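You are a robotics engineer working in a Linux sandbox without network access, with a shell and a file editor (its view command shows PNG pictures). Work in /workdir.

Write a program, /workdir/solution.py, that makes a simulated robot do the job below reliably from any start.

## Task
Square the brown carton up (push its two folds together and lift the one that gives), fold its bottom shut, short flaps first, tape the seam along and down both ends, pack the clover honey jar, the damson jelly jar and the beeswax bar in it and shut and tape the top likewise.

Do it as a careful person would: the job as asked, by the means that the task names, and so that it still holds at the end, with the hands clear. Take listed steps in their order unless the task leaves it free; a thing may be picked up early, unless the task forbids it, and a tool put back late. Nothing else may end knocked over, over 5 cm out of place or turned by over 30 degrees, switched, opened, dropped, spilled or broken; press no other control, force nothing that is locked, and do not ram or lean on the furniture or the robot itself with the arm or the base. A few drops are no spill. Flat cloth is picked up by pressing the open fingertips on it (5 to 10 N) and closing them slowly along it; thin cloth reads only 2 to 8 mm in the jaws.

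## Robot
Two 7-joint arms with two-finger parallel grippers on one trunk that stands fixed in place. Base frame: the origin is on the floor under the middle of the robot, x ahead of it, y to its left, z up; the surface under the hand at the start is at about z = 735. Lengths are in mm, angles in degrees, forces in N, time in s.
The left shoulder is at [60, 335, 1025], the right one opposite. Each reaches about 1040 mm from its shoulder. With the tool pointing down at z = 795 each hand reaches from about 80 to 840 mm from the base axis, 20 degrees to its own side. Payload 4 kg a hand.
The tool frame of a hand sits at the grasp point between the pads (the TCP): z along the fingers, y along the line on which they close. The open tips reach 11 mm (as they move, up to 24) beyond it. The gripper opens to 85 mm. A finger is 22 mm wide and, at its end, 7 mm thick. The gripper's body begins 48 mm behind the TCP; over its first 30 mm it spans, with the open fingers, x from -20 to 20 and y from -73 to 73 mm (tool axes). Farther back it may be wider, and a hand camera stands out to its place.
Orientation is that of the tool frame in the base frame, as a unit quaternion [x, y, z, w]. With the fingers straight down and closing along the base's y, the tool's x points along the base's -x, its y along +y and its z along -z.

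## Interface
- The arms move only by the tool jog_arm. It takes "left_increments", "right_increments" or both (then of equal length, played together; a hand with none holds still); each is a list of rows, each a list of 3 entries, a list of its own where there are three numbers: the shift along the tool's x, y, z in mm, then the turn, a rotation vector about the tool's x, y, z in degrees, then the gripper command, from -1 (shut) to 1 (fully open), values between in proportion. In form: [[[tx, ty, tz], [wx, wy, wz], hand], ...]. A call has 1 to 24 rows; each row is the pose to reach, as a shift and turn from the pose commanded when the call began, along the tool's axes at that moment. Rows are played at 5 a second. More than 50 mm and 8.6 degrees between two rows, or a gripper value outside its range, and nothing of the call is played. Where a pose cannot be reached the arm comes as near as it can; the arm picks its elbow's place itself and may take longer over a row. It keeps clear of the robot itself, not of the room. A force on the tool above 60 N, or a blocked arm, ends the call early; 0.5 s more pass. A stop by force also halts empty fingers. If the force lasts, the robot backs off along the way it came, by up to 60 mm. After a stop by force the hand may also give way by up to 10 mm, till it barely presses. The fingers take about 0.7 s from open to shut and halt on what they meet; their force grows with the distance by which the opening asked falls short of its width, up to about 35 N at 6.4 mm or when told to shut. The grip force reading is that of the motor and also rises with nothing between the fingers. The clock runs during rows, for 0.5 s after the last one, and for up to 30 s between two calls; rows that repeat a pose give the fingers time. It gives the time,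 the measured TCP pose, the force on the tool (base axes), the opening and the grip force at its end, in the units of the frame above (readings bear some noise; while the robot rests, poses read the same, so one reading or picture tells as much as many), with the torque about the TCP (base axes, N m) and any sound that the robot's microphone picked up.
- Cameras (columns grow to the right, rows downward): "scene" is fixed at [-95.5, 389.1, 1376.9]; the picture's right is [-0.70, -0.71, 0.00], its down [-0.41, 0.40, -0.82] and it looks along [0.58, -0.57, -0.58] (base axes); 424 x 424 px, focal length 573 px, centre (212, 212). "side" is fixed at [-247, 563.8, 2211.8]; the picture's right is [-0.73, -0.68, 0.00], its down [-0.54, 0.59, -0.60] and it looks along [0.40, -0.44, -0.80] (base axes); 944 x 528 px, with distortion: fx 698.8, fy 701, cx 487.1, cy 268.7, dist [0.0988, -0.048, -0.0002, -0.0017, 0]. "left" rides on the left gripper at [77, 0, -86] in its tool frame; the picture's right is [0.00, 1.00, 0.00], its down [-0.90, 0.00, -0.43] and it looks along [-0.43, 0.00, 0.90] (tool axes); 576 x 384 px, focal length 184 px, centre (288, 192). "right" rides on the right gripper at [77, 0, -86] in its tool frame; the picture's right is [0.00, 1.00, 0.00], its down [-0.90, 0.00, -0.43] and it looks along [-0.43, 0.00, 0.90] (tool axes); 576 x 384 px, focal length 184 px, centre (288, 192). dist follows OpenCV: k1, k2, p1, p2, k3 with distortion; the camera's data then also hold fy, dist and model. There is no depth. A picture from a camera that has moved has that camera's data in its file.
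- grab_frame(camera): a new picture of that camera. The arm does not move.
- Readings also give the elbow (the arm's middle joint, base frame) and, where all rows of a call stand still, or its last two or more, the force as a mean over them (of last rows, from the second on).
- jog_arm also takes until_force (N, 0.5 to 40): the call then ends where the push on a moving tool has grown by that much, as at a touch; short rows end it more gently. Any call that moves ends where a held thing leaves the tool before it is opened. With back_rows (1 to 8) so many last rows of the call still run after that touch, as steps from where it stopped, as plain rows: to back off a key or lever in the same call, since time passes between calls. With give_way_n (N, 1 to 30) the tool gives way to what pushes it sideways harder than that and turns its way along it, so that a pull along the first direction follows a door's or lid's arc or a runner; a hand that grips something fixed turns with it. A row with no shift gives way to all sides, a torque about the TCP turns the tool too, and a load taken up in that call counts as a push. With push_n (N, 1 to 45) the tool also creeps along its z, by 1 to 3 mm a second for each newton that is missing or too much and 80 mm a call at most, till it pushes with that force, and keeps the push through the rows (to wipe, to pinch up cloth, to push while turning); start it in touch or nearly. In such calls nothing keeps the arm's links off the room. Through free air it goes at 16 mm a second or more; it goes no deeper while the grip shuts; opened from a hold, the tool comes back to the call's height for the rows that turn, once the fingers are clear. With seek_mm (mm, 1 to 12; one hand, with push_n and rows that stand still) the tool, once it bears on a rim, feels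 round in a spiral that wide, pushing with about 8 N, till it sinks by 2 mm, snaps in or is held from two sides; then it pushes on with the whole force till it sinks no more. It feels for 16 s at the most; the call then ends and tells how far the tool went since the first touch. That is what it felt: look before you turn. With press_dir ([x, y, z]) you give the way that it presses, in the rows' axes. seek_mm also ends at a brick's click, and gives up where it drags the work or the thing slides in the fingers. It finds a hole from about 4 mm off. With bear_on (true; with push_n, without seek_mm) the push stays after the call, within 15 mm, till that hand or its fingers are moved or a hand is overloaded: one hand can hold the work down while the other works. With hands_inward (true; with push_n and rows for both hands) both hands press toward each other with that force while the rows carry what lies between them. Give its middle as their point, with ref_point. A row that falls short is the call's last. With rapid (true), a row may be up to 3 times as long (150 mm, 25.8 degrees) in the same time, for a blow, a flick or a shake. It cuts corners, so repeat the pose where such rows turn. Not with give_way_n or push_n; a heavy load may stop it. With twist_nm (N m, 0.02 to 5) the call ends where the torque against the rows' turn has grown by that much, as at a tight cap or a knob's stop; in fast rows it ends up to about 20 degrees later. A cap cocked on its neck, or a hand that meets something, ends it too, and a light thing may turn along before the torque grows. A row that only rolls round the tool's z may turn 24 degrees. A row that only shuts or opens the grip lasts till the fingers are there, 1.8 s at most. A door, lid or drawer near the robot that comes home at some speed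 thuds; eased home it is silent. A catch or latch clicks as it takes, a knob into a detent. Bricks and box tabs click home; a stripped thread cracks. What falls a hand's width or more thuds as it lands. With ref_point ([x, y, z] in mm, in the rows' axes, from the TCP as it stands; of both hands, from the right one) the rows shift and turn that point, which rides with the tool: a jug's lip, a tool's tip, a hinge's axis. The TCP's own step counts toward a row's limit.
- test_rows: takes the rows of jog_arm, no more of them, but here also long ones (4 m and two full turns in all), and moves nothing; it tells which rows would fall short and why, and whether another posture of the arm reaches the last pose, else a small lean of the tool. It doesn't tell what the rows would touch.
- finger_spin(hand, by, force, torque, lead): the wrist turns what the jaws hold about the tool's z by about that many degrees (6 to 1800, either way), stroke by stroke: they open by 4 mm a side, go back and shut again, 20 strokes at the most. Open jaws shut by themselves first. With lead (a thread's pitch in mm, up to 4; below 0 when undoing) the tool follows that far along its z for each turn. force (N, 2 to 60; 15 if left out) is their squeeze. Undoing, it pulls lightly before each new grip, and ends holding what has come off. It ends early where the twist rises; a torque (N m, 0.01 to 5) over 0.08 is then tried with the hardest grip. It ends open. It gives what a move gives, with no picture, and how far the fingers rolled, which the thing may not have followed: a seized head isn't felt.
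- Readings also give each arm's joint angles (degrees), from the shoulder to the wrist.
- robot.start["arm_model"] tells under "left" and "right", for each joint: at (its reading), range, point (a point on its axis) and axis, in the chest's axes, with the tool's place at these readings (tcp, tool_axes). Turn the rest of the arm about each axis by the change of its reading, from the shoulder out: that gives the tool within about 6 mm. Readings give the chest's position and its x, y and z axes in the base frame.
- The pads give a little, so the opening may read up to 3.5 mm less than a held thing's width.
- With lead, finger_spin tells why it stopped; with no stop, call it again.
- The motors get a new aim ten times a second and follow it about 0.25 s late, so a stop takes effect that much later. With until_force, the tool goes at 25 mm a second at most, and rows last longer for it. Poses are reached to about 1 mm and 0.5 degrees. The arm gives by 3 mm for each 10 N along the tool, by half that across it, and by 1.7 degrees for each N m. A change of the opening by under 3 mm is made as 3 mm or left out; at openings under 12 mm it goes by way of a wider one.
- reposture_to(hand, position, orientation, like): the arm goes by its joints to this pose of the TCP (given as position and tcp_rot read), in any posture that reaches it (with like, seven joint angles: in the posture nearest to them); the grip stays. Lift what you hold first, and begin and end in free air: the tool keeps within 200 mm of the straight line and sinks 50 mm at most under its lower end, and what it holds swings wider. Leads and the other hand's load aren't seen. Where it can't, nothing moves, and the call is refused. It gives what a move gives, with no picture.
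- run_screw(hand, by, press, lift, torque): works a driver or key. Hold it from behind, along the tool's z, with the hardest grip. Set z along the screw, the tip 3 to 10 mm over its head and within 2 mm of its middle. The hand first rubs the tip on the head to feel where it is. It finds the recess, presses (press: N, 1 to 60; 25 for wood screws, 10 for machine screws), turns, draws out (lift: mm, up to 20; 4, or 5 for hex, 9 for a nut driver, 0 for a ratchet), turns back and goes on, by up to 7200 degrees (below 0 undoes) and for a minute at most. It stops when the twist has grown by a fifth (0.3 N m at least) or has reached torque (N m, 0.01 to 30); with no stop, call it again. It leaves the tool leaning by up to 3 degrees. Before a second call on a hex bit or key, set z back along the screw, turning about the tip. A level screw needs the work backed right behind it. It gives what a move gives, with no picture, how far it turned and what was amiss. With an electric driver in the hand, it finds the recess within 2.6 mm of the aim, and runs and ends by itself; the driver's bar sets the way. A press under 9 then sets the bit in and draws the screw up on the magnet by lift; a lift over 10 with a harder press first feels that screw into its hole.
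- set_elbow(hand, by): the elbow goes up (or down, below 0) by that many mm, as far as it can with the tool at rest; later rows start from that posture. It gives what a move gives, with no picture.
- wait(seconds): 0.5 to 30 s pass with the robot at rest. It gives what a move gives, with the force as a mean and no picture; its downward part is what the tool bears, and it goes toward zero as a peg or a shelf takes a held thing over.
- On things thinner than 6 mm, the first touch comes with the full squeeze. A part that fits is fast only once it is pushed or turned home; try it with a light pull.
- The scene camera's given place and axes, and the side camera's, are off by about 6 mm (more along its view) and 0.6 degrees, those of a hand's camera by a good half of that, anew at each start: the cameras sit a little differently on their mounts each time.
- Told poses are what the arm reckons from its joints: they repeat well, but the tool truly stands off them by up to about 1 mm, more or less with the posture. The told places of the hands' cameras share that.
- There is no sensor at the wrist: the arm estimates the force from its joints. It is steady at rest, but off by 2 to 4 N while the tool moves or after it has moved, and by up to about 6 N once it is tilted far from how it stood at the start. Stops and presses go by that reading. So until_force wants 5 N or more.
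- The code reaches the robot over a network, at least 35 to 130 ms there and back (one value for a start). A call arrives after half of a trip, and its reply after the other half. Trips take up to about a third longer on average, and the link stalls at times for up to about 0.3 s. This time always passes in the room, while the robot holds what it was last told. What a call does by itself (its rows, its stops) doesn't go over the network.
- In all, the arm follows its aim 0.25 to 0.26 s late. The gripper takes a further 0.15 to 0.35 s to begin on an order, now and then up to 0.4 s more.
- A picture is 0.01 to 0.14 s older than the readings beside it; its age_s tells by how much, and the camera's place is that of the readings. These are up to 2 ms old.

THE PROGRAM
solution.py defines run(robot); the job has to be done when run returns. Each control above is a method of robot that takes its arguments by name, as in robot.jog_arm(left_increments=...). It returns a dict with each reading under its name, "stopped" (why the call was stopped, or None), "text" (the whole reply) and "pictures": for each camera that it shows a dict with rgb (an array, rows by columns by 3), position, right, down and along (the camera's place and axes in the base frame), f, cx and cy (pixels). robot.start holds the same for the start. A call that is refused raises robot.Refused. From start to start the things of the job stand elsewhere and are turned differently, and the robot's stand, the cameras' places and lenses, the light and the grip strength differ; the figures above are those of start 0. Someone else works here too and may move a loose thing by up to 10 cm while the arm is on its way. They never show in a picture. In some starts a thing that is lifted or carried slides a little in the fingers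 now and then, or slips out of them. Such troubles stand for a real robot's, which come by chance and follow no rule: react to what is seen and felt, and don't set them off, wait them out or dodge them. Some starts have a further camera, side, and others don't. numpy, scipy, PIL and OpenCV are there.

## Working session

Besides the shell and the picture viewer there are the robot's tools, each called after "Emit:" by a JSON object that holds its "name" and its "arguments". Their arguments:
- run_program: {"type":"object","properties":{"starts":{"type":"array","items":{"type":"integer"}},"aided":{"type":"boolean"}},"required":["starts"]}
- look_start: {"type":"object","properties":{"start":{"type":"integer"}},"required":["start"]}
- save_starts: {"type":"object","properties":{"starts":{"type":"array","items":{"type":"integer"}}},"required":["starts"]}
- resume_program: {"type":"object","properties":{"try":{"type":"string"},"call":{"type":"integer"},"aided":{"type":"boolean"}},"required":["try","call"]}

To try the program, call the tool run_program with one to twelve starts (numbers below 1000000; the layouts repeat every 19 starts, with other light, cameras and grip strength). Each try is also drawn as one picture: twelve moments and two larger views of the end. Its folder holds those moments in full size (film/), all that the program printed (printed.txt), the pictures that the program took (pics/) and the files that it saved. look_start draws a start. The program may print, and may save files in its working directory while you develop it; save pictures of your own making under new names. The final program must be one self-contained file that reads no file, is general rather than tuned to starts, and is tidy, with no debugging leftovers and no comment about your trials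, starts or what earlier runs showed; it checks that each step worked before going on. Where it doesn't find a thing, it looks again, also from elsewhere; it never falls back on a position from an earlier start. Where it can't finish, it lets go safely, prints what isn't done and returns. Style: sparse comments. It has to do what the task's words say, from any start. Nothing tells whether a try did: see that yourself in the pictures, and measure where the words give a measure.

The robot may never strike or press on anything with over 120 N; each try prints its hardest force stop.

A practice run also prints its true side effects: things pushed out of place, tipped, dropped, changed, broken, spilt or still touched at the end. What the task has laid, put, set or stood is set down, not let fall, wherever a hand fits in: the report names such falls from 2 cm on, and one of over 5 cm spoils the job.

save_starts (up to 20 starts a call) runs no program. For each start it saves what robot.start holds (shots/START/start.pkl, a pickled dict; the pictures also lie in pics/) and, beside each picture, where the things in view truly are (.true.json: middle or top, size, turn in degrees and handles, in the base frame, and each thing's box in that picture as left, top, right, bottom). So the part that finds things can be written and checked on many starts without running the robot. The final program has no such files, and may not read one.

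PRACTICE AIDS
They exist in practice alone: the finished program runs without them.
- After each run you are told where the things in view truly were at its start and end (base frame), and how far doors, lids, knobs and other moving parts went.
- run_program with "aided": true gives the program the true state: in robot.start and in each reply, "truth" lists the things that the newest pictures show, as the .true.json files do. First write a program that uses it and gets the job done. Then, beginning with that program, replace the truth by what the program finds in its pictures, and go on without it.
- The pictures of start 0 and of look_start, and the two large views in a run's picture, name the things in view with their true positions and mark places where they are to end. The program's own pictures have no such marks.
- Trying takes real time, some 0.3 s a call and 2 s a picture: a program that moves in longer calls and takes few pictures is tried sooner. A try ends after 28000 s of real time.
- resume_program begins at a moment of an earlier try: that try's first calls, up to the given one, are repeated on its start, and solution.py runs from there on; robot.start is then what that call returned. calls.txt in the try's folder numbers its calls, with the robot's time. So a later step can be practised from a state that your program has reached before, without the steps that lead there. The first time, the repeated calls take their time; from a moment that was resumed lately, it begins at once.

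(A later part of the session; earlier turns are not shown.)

```bash
cd /workdir/dev; cat core.py see.py
```

```text
import math
from collections import namedtuple

import cv2
import numpy as np
from scipy.optimize import least_squares
from scipy.spatial.distance import cdist
from scipy.spatial.transform import Rotation

X, Y, Z = np.eye(3)
LEFT, RIGHT = 'left', 'right'
HANDS = (LEFT, RIGHT)
SIDE = {LEFT: 1, RIGHT: -1}
DOWN = np.diag([-1., 1., -1.])
TABLE = 735.
SAFE = TABLE + 305
LOST = 'left the tool'


class Trouble(Exception):
    """A step did not go as it should."""


def sin(deg):
    return math.sin(math.radians(deg))


def cos(deg):
    return math.cos(math.radians(deg))


def norm(v):
    return float(np.linalg.norm(v))


def unit(v):
    return np.asarray(v, float) / norm(v)


def wrap(deg, period=360.):
    return (deg + period / 2) % period - period / 2


def heading(deg):
    return np.array([cos(deg), sin(deg), 0.])


def bearing(v):
    return math.degrees(math.atan2(v[1], v[0]))


def rot(axis, deg):
    return Rotation.from_rotvec(unit(axis) * math.radians(deg)).as_matrix()


def angle_between(Ra, Rb):
    return math.degrees(Rotation.from_matrix(Ra.T @ Rb).magnitude())


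def tool(turn, lean=0., toward=0.):
    """Fingers down, turned about the vertical, with the wrist leaning toward a bearing."""
    return rot(np.cross(Z, heading(toward)), lean) @ rot(Z, turn) @ DOWN


def swing_and_turn(R, side):
    """Splits an orientation into lean and turn, the turn taken within the wrist's range."""
    axis = np.cross(-Z, R[:, 2])
    swing = axis / max(norm(axis), 1e-9) * math.atan2(norm(axis), -R[2, 2])
    x = Rotation.from_rotvec(-swing).apply(R[:, 0])
    return swing, side * (wrap(side * bearing(-x) - 120) + 120)


def tip_length(gap):
    return 24.3 - 54 * (1 - math.sqrt(1 - ((gap / 2 - 5) / 57.15) ** 2))


class Pose:
    """A hand's place, orientation and opening; None keeps what was."""

    def __init__(self, p=None, R=None, gap=None):
        self.p = None if p is None else np.array(p, float)
        self.R, self.gap = R, gap

    def after(self, last):
        return Pose(*(b if a is None else a for a, b in zip((self.p, self.R, self.gap), (last.p, last.R, last.gap))))

    def shifted(self, by):
        return Pose(self.p + by, self.R, self.gap)

    def at_height(self, z):
        return self.shifted(Z * (z - self.p[2]))


def tip_at(point, R, gap=0.):
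    return Pose(point - R[:, 2] * tip_length(gap), R, gap)


def strain(h, pose):
    """By how much a pose lies outside the arm's easy range, in mm and degrees; 0 inside it."""
    reach = pose.p - 309.5 * pose.R[:, 2] - (60, SIDE[h] * 335, 1025)
    length, out = norm(reach), unit(reach)
    along = min((length ** 2 + 421 ** 2 - 314 ** 2) / (2 * length), 421)
    elbow = out * along + unit(Z - out * out[2]) * math.sqrt(421 ** 2 - along ** 2)
    bend = math.degrees(math.acos(np.clip(unit(reach - elbow) @ pose.R[:, 2], -1, 1)))
    return max(0., 290 - length, length - 705, bend - 108)


class Frame:
    """A place and yaw on the table: x points away from the robot, y to its left, z is the height.

    The skew turns the x axis alone, as the short walls of a carton that is not square are turned.
    """

    def __init__(self, x, y, yaw=0., skew=0.):
        self.x, self.y, self.yaw, self.skew = float(x), float(y), float(yaw), float(skew)
        self.R = np.column_stack([heading(yaw), heading(yaw + 90), Z])
        self.axes = np.array([heading(yaw + skew), heading(yaw + 90), Z])
        self.origin = np.array([x, y, 0.])

    def __call__(self, x, y, z=0.):
        return self.place((x, y, z))

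    def place(self, points):
        return self.origin + np.asarray(points) @ self.axes

    def local(self, points):
        return (np.asarray(points) - self.origin) @ self.R

    def tool(self, turn, lean=0., toward=0.):
        return tool(turn + self.yaw, lean, toward + self.yaw)

    def turned(self, by):
        return Frame(self.x, self.y, self.yaw + by, self.skew)

    def distance(self, other):
        return norm(self.origin - other.origin)

    def toward(self, other, k):
        return Frame(self.x + (other.x - self.x) * k, self.y + (other.y - self.y) * k,
                     self.yaw + (other.yaw - self.yaw) * k)


class Arms:
    """Moves the hands to poses in the base frame and keeps the last readings."""

    def __init__(self, robot):
        self.robot = robot
        self.reading = robot.start
        self.sounds = []
        self.aim = {h: Pose(self.position(h), self.orientation(h), min(85., self.gap(h))) for h in HANDS}

    def position(self, h):
        return np.array(self.reading[h + '_position'], float)

    def orientation(self, h):
        return Rotation.from_quat(self.reading[h + '_tcp_rot']).as_matrix()

    def force(self, h):
        return np.array(self.reading[h + '_force'], float)

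    def torque(self, h):
        return np.array(self.reading[h + '_torque'], float)

    def gap(self, h):
        return self.reading[h + '_finger_gap']

    def joints(self, h):
        return np.array(self.reading[h + '_joint angles'], float)

    def lag(self, h):
        """How far the hand is held off its aim."""
        return self.position(h) - self.aim[h].p

    def settle(self, h):
        self.aim[h] = Pose(self.position(h), self.orientation(h), self.aim[h].gap)

    def note(self, reply):
        self.reading = reply
        for line in reply['text'].split('\n'):
            if line.startswith('heard:'):
                self.sounds += [word.strip() for word in line[6:].split(',')]

    def wait(self, seconds):
        self.note(self.robot.wait(seconds=seconds))

    def reposture(self, h, pose, joints):
        try:
            self.note(self.robot.reposture_to(hand=h, position=pose.p.tolist(), like=list(joints),
                                              orientation=Rotation.from_matrix(pose.R).as_quat().tolist()))
        except self.robot.Refused:
            return
        self.settle(h)

    def row(self, h, pose):
        aim = self.aim[h]
        turn = np.degrees(Rotation.from_matrix(aim.R.T @ pose.R).as_rotvec())
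        return [(aim.R.T @ (pose.p - aim.p)).tolist(), turn.tolist(), pose.gap / 42.5 - 1]

    def play(self, tracks, **options):
        """Plays equally long lists of poses; returns why it ended early, or None."""
        count = len(next(iter(tracks.values())))
        size = math.ceil(count / math.ceil(count / 24))
        for i in range(0, count, size):
            part = {h: track[i:i + size] for h, track in tracks.items()}
            rows = {h + '_increments': [self.row(h, pose) for pose in part[h]] for h in part}
            try:
                self.note(self.robot.jog_arm(**rows, **options))
            except self.robot.Refused as refusal:
                return str(refusal)
            self.aim.update({h: part[h][-1] for h in part})
            if self.reading['stopped']:
                for h in HANDS:
                    self.settle(h)
                return self.reading['stopped']
            for h in part:
                off = norm(self.lag(h)) + 3 * angle_between(self.aim[h].R, self.orientation(h))
                if h + ' hand out of reach' in self.reading['text'] and off > 8:
                    self.settle(h)
                    return f'the {h} hand is out of reach'
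        return None

    def tracks(self, ways, step, turn):
        """Rows through the given poses, the hands keeping time with each other."""
        last = {h: self.aim[h] for h in ways}
        tracks = {h: [] for h in ways}
        for i in range(max(map(len, ways.values()))):
            goal = {h: way[min(i, len(way) - 1)].after(last[h]) for h, way in ways.items()}
            ends, count = {}, 1
            for h in ways:
                (s0, t0), (s1, t1) = ends[h] = [swing_and_turn(q.R, SIDE[h]) for q in (last[h], goal[h])]
                if angle_between(last[h].R, goal[h].R) < 45:
                    t1 = t0 + wrap(t1 - t0)
                    ends[h][1] = s1, t1
                sweep = math.degrees(norm(s1 - s0)) + abs(t1 - t0)
                count = max(count, math.ceil(norm(goal[h].p - last[h].p) / step), math.ceil(sweep / turn))
            for h in ways:
                (s0, t0), (s1, t1) = ends[h]
                for k in np.arange(1, count + 1) / count:
                    R = Rotation.from_rotvec(s0 + (s1 - s0) * k).as_matrix() @ tool(t0 + (t1 - t0) * k)
                    tracks[h].append(Pose(last[h].p + (goal[h].p - last[h].p) * k, R, goal[h].gap))
            last = goal
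        return tracks

    def attempt(self, ways, step=35., turn=8., **options):
        return self.play(self.tracks(ways, step, turn), **options)

    def move(self, ways, letting_go=False, **options):
        stopped = self.attempt(ways, **options)
        for _ in range(2 * letting_go):
            if stopped and LOST in stopped:
                stopped = self.attempt({h: way[-1:] for h, way in ways.items()}, **options)
        if stopped:
            raise Trouble(stopped)

    def go(self, h, *way, **options):
        self.move({h: way}, **options)

    def both(self, pose, *args, **options):
        """Both hands go through pose(hand, *a) for each a."""
        self.move({h: [pose(h, *a) for a in args] for h in HANDS}, **options)

    def shift(self, h, by, **options):
        self.go(h, self.aim[h].shifted(by), **options)

    def rise(self, height, hands=HANDS, **options):
        ways = {h: [self.aim[h].at_height(height)] for h in hands if self.aim[h].p[2] < height - 1}
        if ways:
            self.move(ways, **options)

    def touch(self, h, by, force=6.):
        """Moves on until the hand meets something; tells whether it did."""
        return bool(self.attempt({h: [self.aim[h].shifted(by)]}, step=3., until_force=force))

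    def grip(self, gaps):
        self.move({h: [Pose(gap=gap)] * 6 for h, gap in gaps.items()})


# The carton, measured from the middle of its walls.
HALF_LENGTH, HALF_WIDTH, CARD = 110., 75., 3.5
SHORT_HINGE, LONG_HINGE, SHORT_FLAP, LONG_FLAP = 47., 50.5, 76., 77.
END, FLANK, RIM = HALF_LENGTH + CARD, HALF_WIDTH + CARD, LONG_HINGE + LONG_FLAP
LID = LONG_HINGE + CARD / 2
ON_FLAPS, ON_SIDE, UPRIGHT = TABLE + 126.5, TABLE + FLANK, TABLE + 52.5
FLAT_END, SLOT = HALF_LENGTH + HALF_WIDTH, HALF_LENGTH - HALF_WIDTH

# The tape gun: x from handle to roller, y toward the roll.
ROLL, ROLL_RADIUS = (36.1, 9.6), 54.4
ROLLER, ROLLER_RADIUS = (141., -51.3), 13.
TAIL = 56.

CLOVER, DAMSON, BAR = 'clover honey jar', 'damson jelly jar', 'beeswax bar'
FLAT, CARTON, GUN = 'flat carton', 'carton', 'tape gun'
GOODS = (CLOVER, DAMSON, BAR)
WARMTH, REDNESS, YELLOWNESS = np.array([(1, 0, -1), (1, 0, 0), (.5, .5, -1)], np.float32)


def rectangle(x0, x1, y0, y1):
    return np.array([(x0, y0), (x1, y0), (x1, y1), (x0, y1)], float)


def circle(x, y, radius):
    return np.array([(x + radius * cos(a), y + radius * sin(a)) for a in range(0, 360, 15)])


def prism(polygon, *heights):
    return np.vstack([np.column_stack([polygon, np.full(len(polygon), z)]) for z in heights])


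class Shape:
    """Convex parts, each an outline with a top and perhaps a foot, and the colour in which their edges show."""

    def __init__(self, colour, period, *parts, skews=(0.,)):
        self.colour, self.period, self.skews = colour, period, skews
        self.outlines = [part[0] for part in parts]
        self.top = parts[0][1]
        self.parts = [prism(*part) for part in parts]
        self.radius = max(np.linalg.norm(outline, axis=1).max() for outline in self.outlines)

    def at(self, frame):
        return [frame.place(part) for part in self.parts]

    def border(self, frame, step=8.):
        """Points along the outline of the top, and the inward normals there."""
        points, inward = [], []
        for outline in self.outlines:
            corners = frame.place(prism(outline, self.top))
            for a, b in zip(corners, np.roll(corners, -1, axis=0)):
                shares = np.linspace(0, 1, 2 * math.ceil(norm(b - a) / step) + 1)[1::2]
                points += [a + k * (b - a) for k in shares]
                inward += [unit((a[1] - b[1], b[0] - a[0]))] * len(shares)
        return np.array(points), np.array(inward)


def jar(foot):
    return Shape(REDNESS, 1, (circle(0, 0, 26.9), foot + 67))


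def bar(foot):
    return Shape(YELLOWNESS, 180, (rectangle(-42.5, 42.5, -21.2, 21.2), foot + 25, foot + 1))


def carton(top, near=-FLANK, far=FLANK, **options):
    return Shape(WARMTH, 180, (rectangle(near, far, -END, END), top, TABLE + 2), **options)


SHEET = Shape(WARMTH, 180, (rectangle(-127, 127, -FLAT_END, FLAT_END), TABLE + 11))
SHAPES = {
    FLAT: Shape(WARMTH, 360, (rectangle(-127.7, 127.7, -183, SLOT), TABLE + 14, TABLE + 11),
                (rectangle(-126.1, 126.1, SLOT, 183.4), TABLE + 9, TABLE + 3),
                (rectangle(-50, 50, -184.3, 187.1), TABLE + 9, TABLE + 3)),
    GUN: Shape(WARMTH, 360, (circle(*ROLL, ROLL_RADIUS), TABLE + 56, TABLE + 5),
               (rectangle(-152.8, -23.6, -28.1, -6.5), TABLE + 43.5, TABLE + 15.4)),
    BAR: bar(TABLE), CLOVER: jar(TABLE), DAMSON: jar(TABLE)}
TUBE = carton(ON_FLAPS + RIM - 2, skews=(0., -12., -24., -36., -48., 12.))
BOTTOM_UP, ON_ITS_SIDE = carton(ON_FLAPS + LID), carton(ON_SIDE + FLANK, -RIM, LID + 2)
OPEN_BOX, SHUT_BOX = carton(UPRIGHT + RIM - 2), carton(UPRIGHT + LID)


Edges = namedtuple('Edges', 'weights normals pixels seen whole')


class View:
    """A hand camera's picture; mount is how far that camera sits off its told place (mm and degrees)."""
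    FINGERS = np.array([(0, 384), (60, 290), (150, 250), (198, 216), (232, 216), (226, 262), (212, 300), (236, 318)])

    def __init__(self, picture, mount, gap=85.):
        self.rgb = np.asarray(picture['rgb'], np.float32)
        self.place = np.array(picture['position'], float)
        self.axes = np.array([picture[k] for k in ('right', 'down', 'along')], float)
        self.f, self.centre = picture['f'], np.array([picture['cx'], picture['cy']]) - .5
        self.mount = mount
        self.clear = np.zeros(self.rgb.shape[:2], np.float32)
        self.clear[3:-3, 3:-3] = 1
        half = self.FINGERS if gap > 78 else self.FINGERS[:4]
        hand = np.vstack([half, (half * (-1, 1) + (2 * self.centre[0], 0))[::-1]])
        cv2.fillPoly(self.clear, [hand.astype(np.int32)], 0)

    def project(self, points):
        p = (points - self.place) @ self.axes.T - self.mount[:3]
        p = p + np.cross(p, np.radians(self.mount[3:]))
        return self.centre + self.f * p[..., :2] / np.maximum(p[..., 2:], 1.)

    @staticmethod
    def sample(image, pixels):
        flat = pixels.astype(np.float32).reshape(len(pixels), -1, 2)
        return cv2.remap(image, flat, None, cv2.INTER_LINEAR).reshape(pixels.shape[:-1] + image.shape[2:])

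    def colours(self, points):
        pixels = self.project(points)
        return self.sample(self.rgb, pixels)[self.sample(self.clear, pixels) > .99]

    def table(self):
        """Which pixels have the table's blue."""
        red, green, blue = cv2.split(cv2.GaussianBlur(self.rgb, (0, 0), .8))
        tint = (blue - red) / (blue + red + 20)
        usual = np.median(tint[(tint > .07) & (self.clear > 0)])
        return ((tint > .55 * usual) & (blue > green) & (green > red)).astype(np.float32) * self.clear

    def silhouette(self, parts):
        """Points on the outline of convex parts, as weights on their corners, with outward normals."""
        corners = self.project(np.vstack(parts)).astype(np.float32)
        first = np.cumsum([0] + [len(part) for part in parts])
        hulls = [a + cv2.convexHull(corners[a:b], returnPoints=False)[:, 0] for a, b in zip(first, first[1:])]
        weights, normals = [], []
        for hull in hulls:
            for i, j in zip(hull, np.roll(hull, -1)):
                edge = corners[j] - corners[i]
                count = min(60, round(norm(edge) / 3))
                for k in (np.arange(count) + .5) / max(count, 1):
                    pixel = (corners[i] + k * edge).tolist()
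                    if all(other is hull or cv2.pointPolygonTest(corners[other], pixel, True) < -1.5 for other in hulls):
                        weights.append(np.bincount([i, j], [1 - k, k], len(corners)))
                        normals.append(unit((edge[1], -edge[0])))
        return np.reshape(weights, (-1, len(corners))), np.reshape(normals, (-1, 2))

    def edges(self, parts, colour, reach):
        """Looks across the outline for the place where the colour ends."""
        weights, normals = self.silhouette(parts)
        pixels = self.project(weights @ np.vstack(parts))
        seen = self.sample(self.clear, pixels) > .99 if len(pixels) else np.zeros(0, bool)
        weights, normals, pixels = weights[seen], normals[seen], pixels[seen]
        if not seen.any():
            return Edges(weights, normals, pixels, 0, len(seen))
        steps = np.arange(-reach - 1, reach + 1.1, .25)
        image = cv2.GaussianBlur(self.rgb @ colour, (0, 0), .7)
        profile = self.sample(image, pixels[:, None] + steps[:, None] * normals[:, None])
        fall, steps = profile[:, :-6] - profile[:, 6:], steps[3:-3]
        best = np.argmax(fall * np.exp(-(steps / (2 * reach)) ** 2), axis=1)
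        strength = fall[np.arange(len(fall)), best]
        share = np.maximum(fall - .6 * strength[:, None], 0) * (abs(steps - steps[best][:, None]) < 1.6) + 1e-9
        found = (strength > 7) & (best > 0) & (best < len(steps) - 1)
        pixels = pixels + normals * (share @ steps / share.sum(axis=1))[:, None]
        return Edges(weights[found], normals[found], pixels[found], seen.sum(), len(seen))


def fit(views, things, reaches=(5, 3, 2), mounts=()):
    """Fits things, each a shape and its rough frame, to the edges in the views; also the mounts, if given.

    Each frame that is returned tells which share of its outline was seen, and which share of that fits.
    """
    prior = np.concatenate([(f.x, f.y, f.yaw, f.skew) for _, f in things] + [np.zeros(6 * len(mounts))])
    spread = np.concatenate([(30, 30, 10, 15 if len(shape.skews) > 1 else .01) for shape, _ in things]
                            + [(2, 2, 8, .25, .25, .25)] * len(mounts))
    split = 4 * len(things)
    numbers = np.concatenate([prior[:split], *mounts])

    def unpack(numbers):
        for mount, values in zip(mounts, numbers[split:].reshape(-1, 6)):
            mount[:] = values
        return [Frame(*values) for values in numbers[:split].reshape(-1, 4)]

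    def misses(numbers):
        corners = [np.vstack(shape.at(frame)) for (shape, _), frame in zip(things, unpack(numbers))]
        return [np.concatenate([((view.project(edge.weights @ points) - edge.pixels) * edge.normals).sum(axis=1)
                                for view, edge in zip(views, row)]) for points, row in zip(corners, edges)]

    def errors(numbers):
        off, soft = np.concatenate(misses(numbers)), .2 * reach
        return np.r_[np.sign(off) * np.sqrt(np.log1p((off / soft) ** 2)) * soft, (numbers - prior) / spread * .6]
    for reach in reaches:
        edges = [[view.edges(shape.at(frame), shape.colour, reach) for view in views]
                 for (shape, _), frame in zip(things, unpack(numbers))]
        numbers = least_squares(errors, numbers, x_scale=spread, max_nfev=10).x
    frames = unpack(numbers)
    for frame, off, row in zip(frames, misses(numbers), edges):
        seen = sum(edge.seen for edge in row)
        frame.seen = seen / max(1, sum(edge.whole for edge in row))
        frame.fits = (abs(off) < 1.2).sum() / max(1, seen)
    return frames


def search(views, shape, near, reach, yaws=None, count=1, cell=3.):
    """The likeliest places of a shape within reach of a frame, each with a score of up to 1."""
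    margin = int(shape.radius * (1.25 if len(shape.skews) > 1 else 1) / cell) + 2
    span = int(reach / cell) + margin
    xs, ys = (middle + cell * np.arange(-span, span + 1) for middle in (near.x, near.y))
    grid = np.stack(np.broadcast_arrays(xs[:, None], ys, shape.top), axis=-1)
    slope, votes = np.zeros((2, len(xs), len(ys)), np.float32), .3
    for view in views:
        pixels = view.project(grid)
        clear = cv2.erode(view.sample(view.clear, pixels), np.ones((5, 5))) > .99
        steep = np.array(np.gradient(cv2.GaussianBlur(view.sample(view.rgb @ shape.colour, pixels), (0, 0), 1.2)))
        slope += steep / np.maximum(np.hypot(*steep), 6) * clear
        votes = votes + clear
    slope /= np.float32(votes)
    if yaws is None:
        yaws = np.arange(-shape.period / 2, shape.period / 2, math.degrees(2 * cell / shape.radius))
    poses = [Frame(0, 0, yaw, skew) for yaw in yaws for skew in shape.skews]
    rows, columns = len(xs) - 2 * margin, len(ys) - 2 * margin
    best, which = np.full((rows, columns), -1.), np.zeros((rows, columns), int)
    for k, pose in enumerate(poses):
        points, inward = shape.border(pose, 3 * cell)
        score = sum(a * slope[0, i:i + rows, j:j + columns] + b * slope[1, i:i + rows, j:j + columns] for (i, j), (a, b)
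                    in zip(np.int32(np.rint(points[:, :2] / cell)) + margin, np.float32(inward))) / len(points)
        which[score > best] = k
        best = np.maximum(best, score)
    places = []
    for _ in range(count):
        i, j = np.unravel_index(best.argmax(), best.shape)
        places.append(Frame(xs[i + margin], ys[j + margin], poses[which[i, j]].yaw, poses[which[i, j]].skew))
        places[-1].score = best[i, j]
        cv2.circle(best, (int(j), int(i)), int(40 / cell), -1, -1)
    return places


def colour_at(views, points):
    """The mean colour that the views show at some points."""
    samples = np.vstack([view.colours(points) for view in views])
    return samples.mean(axis=0) if len(samples) > 2 else np.full(3, np.nan)


def patch(frame, xs, ys, zs):
    return frame.place(np.stack(np.meshgrid(xs, ys, zs), axis=-1).reshape(-1, 3))


def slot_to_left(views, sheet):
    """Turns the flat carton's frame so that the slot between its flaps lies at positive y."""
    across = np.r_[-115:-60:6, 65:120:6]

    def darkest(side):
        levels = [colour_at([view], patch(sheet, across, y, TABLE + 12)).sum() for view in views
                  for y in side * SLOT + np.arange(-14, 15, 2)]
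        levels = np.reshape(levels, (len(views), -1))
        return sum(np.median(row) - row.min() for row in levels if not np.isnan(row).any())
    return sheet if darkest(1) >= darkest(-1) else sheet.turned(-180 * np.sign(sheet.yaw or 1))


def looks_like(name, views, frame, top):
    """Tells things with like outlines apart by the colour of their tops."""
    middle = Frame(*frame(*ROLL)[:2]) if name == GUN else frame
    red, green, blue = colour_at(views, patch(middle, *[np.linspace(-16, 16, 17)] * 2, top))
    if name == BAR:
        return green - blue > 1.5 * (red - green) + 10
    if name == GUN:
        return red > green + 50
    if name == DAMSON:
        return red > green + 1 and red + blue > 2 * green + 7
    return name != CLOVER or red - 1 <= green < blue + 10


def find(views, name, shape, near, reach, yaws=None):
    """Where the views show a thing within reach of a frame, or None."""
    large = shape.radius > 100
    outline = SHEET if name == FLAT else shape
    for place in search(views, outline, near, reach, yaws, *((2, 4.) if large else (4, 3.))):
        if place.score > (.25 if large else .5):
            place = slot_to_left(views, place) if name == FLAT else place
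            frame, = fit(views, [(shape, place)], (7, 4, 2) if large else (4, 2))
            if frame.fits > .5 and looks_like(name, views, frame, shape.top):
                return frame
    return None
```

```bash
cd /workdir/dev; cat plan.py hands.py
```

```text
FOOTPRINTS = {
    FLAT: [(rectangle(-128, 128, -186, 188), 13)],
    GUN: [(np.vstack([circle(*ROLL, ROLL_RADIUS), circle(*ROLLER, 16), [(-46, -30), (-46, 28)]]), 60),
          (rectangle(-153, -23, -29, -6), 45)],
    BAR: [(rectangle(-43, 43, -21, 21), 25)],
    CLOVER: [(circle(0, 0, 27), 67)], DAMSON: [(circle(0, 0, 27), 67)]}
WIDTH = {CLOVER: 54., DAMSON: 54., BAR: 42., GUN: 22.}
GUN_GRIP, GUN_LEAN, GUN_HEIGHT = (-44., -17.3), 45., TABLE + 29


def footprint(name, frame):
    """Points round a thing, at the height of its top."""
    points = []
    for outline, height in FOOTPRINTS[name]:
        hull = cv2.convexHull(np.float32(outline))[:, 0]
        for a, b in zip(hull, np.roll(hull, -1, axis=0)):
            points.append(prism(np.linspace(a, b, math.ceil(norm(b - a) / 8), endpoint=False), TABLE + height))
    return frame.place(np.vstack(points))


def hand_balls(pose):
    """The hand and wrist as balls: x, y, z and radius."""
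    half = pose.gap / 2
    balls = [(0, 0, z, 45) for z in (-90, -130, -180, -240, -300)] + [(-42, 0, -102, 22)]
    for side in (-1, 1):
        balls += [(0, side * (half + 1), 2, 11), (0, side * (half + 7), -18, 13), (0, side * (42 + half / 4), -45, 21),
                  (0, side * 45, -72, 21), (80, side * 18, -99, 24)]
    balls = np.array(balls, float)
    return np.column_stack([pose.p + balls[:, :3] @ pose.R.T, balls[:, 3]])


def load_balls(name, frame, lift=0.):
    return np.column_stack([prism(footprint(name, frame)[:, :2], TABLE + lift), np.zeros(len(footprint(name, frame)))])


def clearance(balls, obstacles):
    """The least distance from balls to posts that stand on the table; below them it counts sideways."""
    above = np.maximum(balls[:, 2:3] - obstacles[:, 2], 0)
    return (np.hypot(cdist(balls[:, :2], obstacles[:, :2]), above) - balls[:, 3:]).min()


def gun_grip(gun, lean, z=0., gap=55.):
    return Pose(gun(*GUN_GRIP, GUN_HEIGHT + z), gun.tool(180, lean, 180), gap)


class Bench:
    """The table top as surveyed: its near edge, what stands fixed on it or ends it, and the loose things."""

    def __init__(self, views, things):
        self.things = things
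        cell = 5.
        xs, ys = np.arange(110, 900, cell), np.arange(-950, 650, cell)
        grid = np.stack(np.broadcast_arrays(xs[:, None], ys, TABLE), axis=-1)
        bare = np.uint8(np.max([view.sample(view.table(), view.project(grid)) for view in views], axis=0) > .6)
        covered = np.zeros_like(bare)
        for name, frame in things.items():
            for outline, _ in FOOTPRINTS[name]:
                cells = (frame.place(prism(outline, 0))[:, :2] - (xs[0], ys[0])) / cell
                cv2.fillPoly(covered, [cv2.convexHull(np.int32(np.rint(cells[:, ::-1])))], 1)
        middle = (ys > -700) & (ys < 400) & (covered == 0)
        share = (bare * middle).sum(axis=1) / middle.sum(axis=1)
        self.edge = xs[(share < .55) & (xs < 420)].max(initial=130) + cell
        free = bare | cv2.dilate(covered, np.ones((3, 3)))
        free[xs < self.edge + 15] = 1
        _, labels, stats, _ = cv2.connectedComponentsWithStats(cv2.morphologyEx(1 - free, cv2.MORPH_OPEN, np.ones((3, 3))))
        self.blocked = (labels > 0) & (stats[labels, cv2.CC_STAT_AREA] > 100)
        self.corner, self.cell = np.array([xs[0], ys[0]]), cell
        shell = self.blocked & (cv2.erode(np.uint8(self.blocked), np.ones((3, 3))) == 0)
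        inner = self.blocked & (cv2.erode(np.uint8(self.blocked), np.ones((41, 41))) == 0)
        inner[np.arange(len(xs)) % 4 > 0] = inner[:, np.arange(len(ys)) % 4 > 0] = False
        self.fixed = prism(grid[shell | inner][:, :2], TABLE + 270)
        ahead = self.fixed[(self.fixed[:, 1] > -480) & (self.fixed[:, 1] < -70), 0]
        self.work = Frame(min(max(445, self.edge + 122), ahead.min(initial=900) - 139), -205, 25)

    def obstacles(self, *but):
        return np.vstack([self.fixed] + [footprint(name, frame) for name, frame in self.things.items() if name not in but])

    def bears(self, frame):
        """Whether a place lies well on the table."""
        i, j = np.int32((frame.origin[:2] - self.corner) / self.cell)
        return frame.x > self.edge + 45 and not self.blocked[i, j]

    def grasp(self, name, frame, height, leans):
        """The best pose for the left hand to take a jar or the bar in, and how much room that has."""
        obstacles = self.obstacles(name)
        turns = [t for t in frame.yaw + np.arange(-2, 3) * 180 if -15 <= t <= 310] if name == BAR else range(0, 301, 15)

        def rated(turn, lean):
            pose = Pose(frame(0, 0, height), tool(turn, lean, turn), 85. if name != BAR else 70.)
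            room = min(clearance(hand_balls(pose), obstacles), 25) - strain(LEFT, pose) - strain(LEFT, pose.shifted(Z * 200))
            return room - abs(turn - 100) / 50 - abs(lean) / 8, pose, room
        return max((rated(turn, lean) for turn in turns for lean in leans), key=lambda option: option[0])[1:]

    def in_the_way(self, frame):
        return frame.y < 150 and frame.x < self.work.x + 170

    def aside(self, name, pose):
        """A roomy place left of the work for a thing held in a pose, and how high to carry it there."""
        frame, obstacles = self.things[name], self.obstacles(name)
        others = [other for key, other in self.things.items() if key != name and key in GOODS]

        def rated(goal):
            room = clearance(np.array([[goal.x, goal.y, TABLE, 0]]), obstacles)
            shortage = max(0, 85 - room) + sum(max(0, 125 - goal.distance(other)) for other in others)
            return 6 * (shortage + strain(LEFT, pose.shifted(goal.origin - frame.origin))) + goal.distance(frame)

        def way_room(goal, lift):
            balls = np.vstack([hand_balls(pose.shifted(Z * lift)), load_balls(name, frame, lift)])
            steps = np.linspace(0, 1, 2 + int(goal.distance(frame) / 12))
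            return [clearance(balls + np.r_[(goal.origin - frame.origin) * k, 0], obstacles) for k in steps]
        goals = [Frame(x, y, frame.yaw) for x in range(280, 621, 20) for y in range(175, 400, 20)]
        goals = sorted(filter(self.bears, goals), key=rated)[:40]
        for lift in (20, 85):
            for goal in goals:
                room = way_room(goal, lift)
                if rated(goal) < rated(goals[0]) + 150 and min(room) > min(6, room[0] - 1):
                    return goal, lift
        raise Trouble(f'no place was found for the {name}')

    def gun_stand(self):
        """The nearest place where the gun is out of the way and can be taken from behind."""
        gun, obstacles = self.things[GUN], self.obstacles(GUN, FLAT)

        def rated(goal):
            grip = gun_grip(goal, GUN_LEAN)
            room = clearance(np.vstack([load_balls(GUN, goal), hand_balls(grip)]), obstacles)
            shortage = max(0, 20 - room) + strain(RIGHT, grip) + max(0, self.edge + 110 - goal.x)
            return 10 * shortage + goal.distance(gun) + 2 * abs(wrap(goal.yaw - gun.yaw))
        return min((Frame(x, y, yaw) for x in range(440, 541, 20) for y in (-620, -640) for yaw in (5, 15, 25)), key=rated)

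    def flat_way(self, flat, goal):
        """Frames along which the flat carton slides to a goal with the most room."""
        obstacles = self.obstacles(FLAT)

        def way(back, moved, turned):
            middle = flat.toward(goal, moved)
            middle = Frame(middle.x - back, middle.y, flat.toward(goal, turned).yaw)
            return [a.toward(b, k) for a, b in ((flat, middle), (middle, goal)) for k in (.25, .5, .75, 1)]

        def rated(option):
            frames = way(*option)
            room = [clearance(load_balls(FLAT, frame), obstacles) - max(0, self.edge + 60 - frame.x) for frame in frames]
            return sum(min(r, 15) for r in room) + 5 * min(min(room), 8) - option[0] / 10 - 3 * abs(option[1] - option[2])
        return way(*max(((b, m, t) for b in (0, 25, 50, 90) for m in (.1, .5, .9) for t in (.1, .5, .9)), key=rated))


class Hands(Arms):
    """What the hands do to the carton, given where it is."""

    def drag_flat(self, way):
        """Slides the flat carton along a list of frames under two fingertips."""
        middle = way[len(way) // 2].yaw
        flip = middle - wrap(middle, 180)

        def on(h, frame, z):
            R = tool(np.clip(middle - flip, -10, 25), 12, middle - flip + SIDE[h] * 90)
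            return tip_at(frame.turned(-flip)(0, SIDE[h] * 95, z + 11 * abs(R[2, 0]) + 7 * abs(R[2, 1])), R)
        self.both(on, (way[0], SAFE - 20), (way[0], TABLE + 40))
        self.both(on, (way[0], TABLE + 20), step=10)
        self.both(on, (way[0], TABLE + 5), step=3)
        self.dbg('press')
        self.both(on, *[(frame, TABLE + 5) for frame in way[1:]], step=12, turn=4)
        self.both(on, (way[-1], TABLE + 30), step=8)

    def open_tube(self, flat):
        """Pushes the two folds together and swings the right one up until the walls stand square."""
        def finger(h, y, z, lean=10):
            return tip_at(flat(0, y, z), flat.tool(0, lean, 90 * SIDE[h]))

        def outside(h, z):
            return finger(h, SIDE[h] * (FLAT_END + 17), z)

        def tip(h):
            return flat.local(self.position(h) + self.orientation(h)[:, 2] * tip_length(0))
        self.both(outside, (SAFE - 20,), (TABLE + 45,))
        self.both(outside, (TABLE + 22,), step=10)
        level = {}
        for h, above in ((LEFT, .3), (RIGHT, 7.)):
            if not self.touch(h, -Z * 28, 5) or tip(h)[2] > TABLE + 7:
                raise Trouble('the table was not felt beside the folds')
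            level[h] = tip(h)[2] + above
        self.both(lambda h: outside(h, level[h]), ())
        self.go(LEFT, finger(LEFT, FLAT_END + 7, level[LEFT]), step=4)
        if not self.touch(RIGHT, flat.R @ Y * 42, 8):
            raise Trouble('the folds were not felt')
        y = {h: tip(h)[1] for h in HANDS}
        self.dbg(f'folds {y} {level}')

        def stage(h, angle, squeeze, lean):
            if h == LEFT:
                return finger(h, y[h] - squeeze * .8, level[h] + (lean - 10) * .06, lean)
            return finger(h, y[h] + squeeze + 2 * HALF_WIDTH * (cos(2) - cos(angle)),
                          level[h] + 2 * HALF_WIDTH * (sin(angle) - sin(2)))
        self.both(stage, (2, 9, 10), step=1)
        self.both(stage, (8, 9, 10), step=1)
        self.dbg('a8')
        keys = np.array([(8, 9, 10), (20, 5, 10), (40, 3, 25), (65, 3, 42), (86, 3, 42)], float)
        for a, b in zip(keys, keys[1:]):
            self.both(stage, *np.linspace(a, b, 9)[1:])
        self.dbg('a86', True)
        return Frame(*flat(0, tip(LEFT)[1] - 7 - END)[:2], flat.yaw)

    @staticmethod
    def clasp(h, frame, height, roll=0., squeeze=0., gap=85., lean=58., skew=0.):
        """A hand's fingertips on an end wall, with the carton rolled about its long axis."""
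        side = SIDE[h]
        R = rot(Y, roll - 72) @ tool(side * 90, lean, side * 90)
        point = frame(0, side * (END + 11 * abs(R[1, 0]) - squeeze), height - side * skew * sin(roll))
        return tip_at(point, frame.R @ R, gap)

    def clasp_tube(self, tube):
        """Brings the fingertips from the folds onto the end walls, keeping the tube from springing back."""
        high = {LEFT: -22., RIGHT: 42.}
        self.both(lambda h: self.clasp(h, tube, ON_SIDE + high[h], gap=0), (), step=8, turn=4)
        self.dbg('slid', True)
        self.both(lambda h, k: self.clasp(h, tube, ON_SIDE + 12 * k + high[h] * (1 - k), gap=85 * k),
                  *[(k,) for k in np.linspace(0, 1, 9)[1:]])
        self.both(self.clasp, (tube, ON_SIDE + 6), step=3)
        self.dbg('opened', True)

    def roll_over(self, start, low, goal, high, gap=60., lean=52., skew=0.):
        """Turns the clasped carton a quarter about its long axis, near side up, and sets it down."""
        def hand(h, frame, z, roll, squeeze):
            return self.clasp(h, frame, z, roll, squeeze, gap, lean, skew)
        self.both(hand, (start, low, 0, 7), step=1.5)
        self.dbg('squeeze')
        peak = TABLE + 165
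        way = []
        for k in np.linspace(0, 1, 21):
            base = low + (high - low) * k + 12
            way.append((start.toward(goal, k), base + (peak - base) * sin(180 * k) ** .6, 90 * k, 7))
        self.both(hand, *way, step=12)
        self.dbg('rolled', True)
        self.both(hand, (goal, high, 90, 6), (goal, high - 5, 90, 2), step=2, letting_go=True)
        self.both(hand, (goal, high - 5, 90, -22), step=4, letting_go=True)

    def reach_ends(self, box, height):
        self.both(self.clasp, (box, SAFE - 15, 72, -35, 60, 40), (box, height, 72, -22, 60, 48))

    def leave_ends(self, box, height):
        self.both(self.clasp, (box, height + 15, 80, -35, 60, 48), (box, SAFE - 15, 72, -45, 60, 40), step=25)

    def turn_over(self, box, low, goal, high):
        """Takes the stiff carton between the hands and turns it a quarter."""
        self.reach_ends(box, low)
        self.both(self.clasp, *[(box, low, roll, -22, 60, 48) for roll in (48, 24, 0)], step=20)
        self.both(self.clasp, (box, low, 0, 0, 60, 52), step=5)
        self.roll_over(box, low, goal, high)
        self.leave_ends(goal, high)

    def slide(self, box, goal, height):
        """Slides the stiff carton along the table between the hands."""
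        self.reach_ends(box, height)
        self.both(self.clasp, (box, height, 72, 5, 60, 48), step=4)
        self.both(self.clasp, *[(box.toward(goal, k), height + 1, 72, 5, 60, 48) for k in (.25, .5, .75, 1)], step=8, turn=3)
        self.both(self.clasp, (goal, height, 72, -22, 60, 48), step=4, letting_go=True)
        self.leave_ends(goal, height)

    def square(self, tube, goal, bend):
        """Takes both short flaps, works the corners past square so that they stay, and puts the carton at the goal."""
        def pinch(h, frame, skew, z, gap):
            return Pose(Frame(frame.x, frame.y, frame.yaw)(0, SIDE[h] * HALF_LENGTH, ON_FLAPS + z), frame.tool(180 + skew), gap)
        self.both(pinch, (tube, tube.skew, 190, 48))
        self.both(pinch, (tube, tube.skew, 113, 48), step=20)
        self.grip({h: 0. for h in HANDS})
        self.dbg('pinched', True)
        if not all(1 < self.gap(h) < 8 for h in HANDS):
            self.grip({h: 48. for h in HANDS})
            raise Trouble('a short flap was missed')
        self.both(pinch, (goal, 0, 113, 0), (goal, bend, 113, 0), step=10, turn=4)
        self.wait(5)
        self.both(pinch, (goal, 0, 113, 0), turn=4)
        self.grip({h: 48. for h in HANDS})
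        self.both(pinch, (goal, 0, 190, 48), step=20)

    @staticmethod
    def on_short_flap(h, box, height, angle, radius, x=0., reach=11.):
        inward = radius * sin(angle) - reach * np.clip((90 - angle) / 15, -1, 1)
        return box(x, SIDE[h] * (HALF_LENGTH - inward), height + SHORT_HINGE + radius * cos(angle) + 2)

    def fold_long_flaps(self, hands, box, height, y):
        """Folds the near flap with the left hand, the far one with the right, and keeps them pressed."""
        def tip(h, inward, z):
            point = box(-SIDE[h] * (HALF_WIDTH - inward), y, height + LONG_HINGE + z)
            return tip_at(point, box.tool(90 - SIDE[h] * 90, 45, SIDE[h] * 90))
        self.move({h: [tip(h, 25, 110), tip(h, -30, 110), tip(h, -30, 74)] for h in hands})
        arc = [(a, np.interp(a, (0, 25, 55), (70, 58, 48))) for a in np.linspace(0, 102, 18)]
        self.move({h: [tip(h, r * sin(a) - 14 * cos(a), r * cos(a) + 7 * sin(a)) for a, r in arc] for h in hands}, step=10)

    def leave_long_flaps(self, box):
        self.wait(15)
        self.both(lambda h, out, up: self.aim[h].shifted(box.R @ (-SIDE[h] * out, 0, up)),
                  (8, 35), (25, 75), (28, 135), step=20)

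    def fold_bottom(self, box):
        """Bends the short flaps far enough in to stay level, then folds the long flaps over them."""
        def tip(h, angle):
            point = self.on_short_flap(h, box, ON_FLAPS, angle, 56)
            return tip_at(point, box.tool(90, np.interp(angle, (105, 150), (22, 10)), SIDE[h] * 90))
        self.both(lambda h: tip(h, -20).shifted(Z * 70), ())
        self.both(tip, *[(a,) for a in np.linspace(-20, 150, 22)], step=12)
        self.dbg('deep', True)
        self.wait(10)
        self.both(lambda h: self.aim[h].shifted(Z * 175), (), step=15)
        self.dbg('short', True)
        self.fold_long_flaps(HANDS, box, ON_FLAPS, 0)
        self.dbg('long', True)
        self.leave_long_flaps(box)

    def fold_top(self, box):
        """One open hand keeps both short flaps down on the jars until the first long flap lies over them."""
        def tip(h, angle):
            if h == RIGHT:
                point = self.on_short_flap(h, box, UPRIGHT, angle, np.interp(angle, (50, 98), (58, 45)), 40, 9)
                return tip_at(point, box.tool(180, 40, -90))
            point = self.on_short_flap(h, box, UPRIGHT, angle, np.interp(angle, (50, 98), (58, 68)), -33, 1)
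            R = box.tool(0, np.interp(angle, (50, 95), (20, 0)), 90)
            return tip_at(point - 42.5 * R[:, 1], R, 85.)
        self.both(lambda h: tip(h, -22).shifted(Z * 70), ())
        self.both(tip, *[(a,) for a in np.linspace(-22, 98, 18)], step=12)
        self.shift(RIGHT, Z * 100, step=15)
        self.go(LEFT, tip_at(box(-33, 0, TABLE + 71), box.tool(0), 85.), step=4)
        self.dbg('short', True)
        self.fold_long_flaps([RIGHT], box, UPRIGHT, -45)
        self.dbg('far', True)
        self.shift(LEFT, Z * 125, step=15)
        self.fold_long_flaps([LEFT], box, UPRIGHT, -15)
        self.dbg('long', True)
        self.leave_long_flaps(box)

    def tape(self, box, height, held):
        """Rolls one strip up the right end, along the seam and down the left end, and cuts it.

        The left hand keeps the long flaps down meanwhile; held is the gun's frame in the right hand.
        """
        top = height + LID
        gun_axes, roller_place = held

        def gun(y, z, pitch):
            R = box.R @ rot(X, pitch) @ np.column_stack([-Z, -Y, -X]) @ gun_axes.T
            return Pose(box(0, y, top + z) - R @ roller_place, R, 0.)

        def straddle(z, gap=60.):
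            return tip_at(box(0, 78, top + 7 + z), box.tool(90, 40, 90), gap)

        def aside(z):
            return tip_at(box(58, 15, top + 6 + z), box.tool(45, 35, 45))

        def roller():
            return box.local(self.position(RIGHT) + self.orientation(RIGHT) @ roller_place) - Z * top

        def press(y, z, pitch, outward, wanted):
            """Presses the roller on the card until the arm gives by so much; returns the aim that does it."""
            aim = np.array([y, z], float)
            for _ in range(5):
                self.go(RIGHT, gun(*aim, pitch), step=3, turn=3)
                give = (roller()[1:] - aim) @ outward
                show(f'give {give:.1f}')
                if abs(give - wanted) < 1.4:
                    return aim
                aim -= np.multiply(outward, np.clip(1.1 * (wanted - give), -5, 4))
            raise Trouble('the card was not felt with the roller')

        def show(tag, picture=False):
            self.dbg(f'{tag} roller {roller()}', picture, [RIGHT])
        end = END + ROLLER_RADIUS
        self.rise(top + 200, [RIGHT], step=25)
        self.go(LEFT, straddle(110), straddle(60))
        self.go(LEFT, straddle(0), step=8)
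        self.go(LEFT, straddle(-9), step=3)
        self.dbg('straddle', True, [LEFT])
        self.go(RIGHT, gun(-190, 60, 20), step=25, turn=6)
        self.go(RIGHT, gun(-150, 0, 20), gun(-142, -TAIL, 20), step=15)
        wall, _ = press(-end + 7, -TAIL, 20, (-1, 0), 6.5)
        self.go(RIGHT, gun(wall, 0, 20), step=5)
        show('upA')
        self.go(RIGHT, gun(wall, 15, 20), gun(-111, 15, 18), gun(-107, 10.5, 16), step=3, turn=3)
        _, level = press(-97, 10.5, 12, (0, 1), 3.)
        self.go(RIGHT, gun(-70, level, 5), gun(-25, level, 0), step=7, turn=3)
        show('half', True)
        self.go(LEFT, straddle(-4, 68), straddle(40, 68), step=6, letting_go=True)
        self.go(LEFT, aside(40).shifted(box.R @ (20, 60, 0)), aside(20))
        self.go(LEFT, aside(-10), step=4)
        self.go(RIGHT, gun(40, level, -10), gun(105, level, -20), step=7, turn=3)
        show('endtop')
        self.go(RIGHT, gun(120, level, -20), gun(127, level - 1.5, -22), gun(131, 4, -28), step=3, turn=3)
        self.go(RIGHT, gun(131, 0, -52), turn=4)
        wall, _ = press(end - 7, -3, -52, (1, 0), 6.5)
        self.go(RIGHT, gun(wall, -TAIL, -52), step=5)
        show('wallB', True)
        for pitch in (-40, -34, -28, -22):
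            heard = len(self.sounds)
            self.go(RIGHT, gun(wall, -TAIL, pitch), turn=2)
            show(f'cut{pitch}')
            if 'snap' in self.sounds[heard:]:
                break
        self.go(RIGHT, gun(160, -TAIL, -35), gun(170, 40, -25), step=12)
        self.go(LEFT, aside(60), step=15, letting_go=True)
        self.go(LEFT, Pose(box(60, 250, top + 220), box.tool(90, 20, 90)))
        self.go(RIGHT, gun(100, 80, 0), gun(-190, 80, 10), step=25, turn=6)
        show('back')
```

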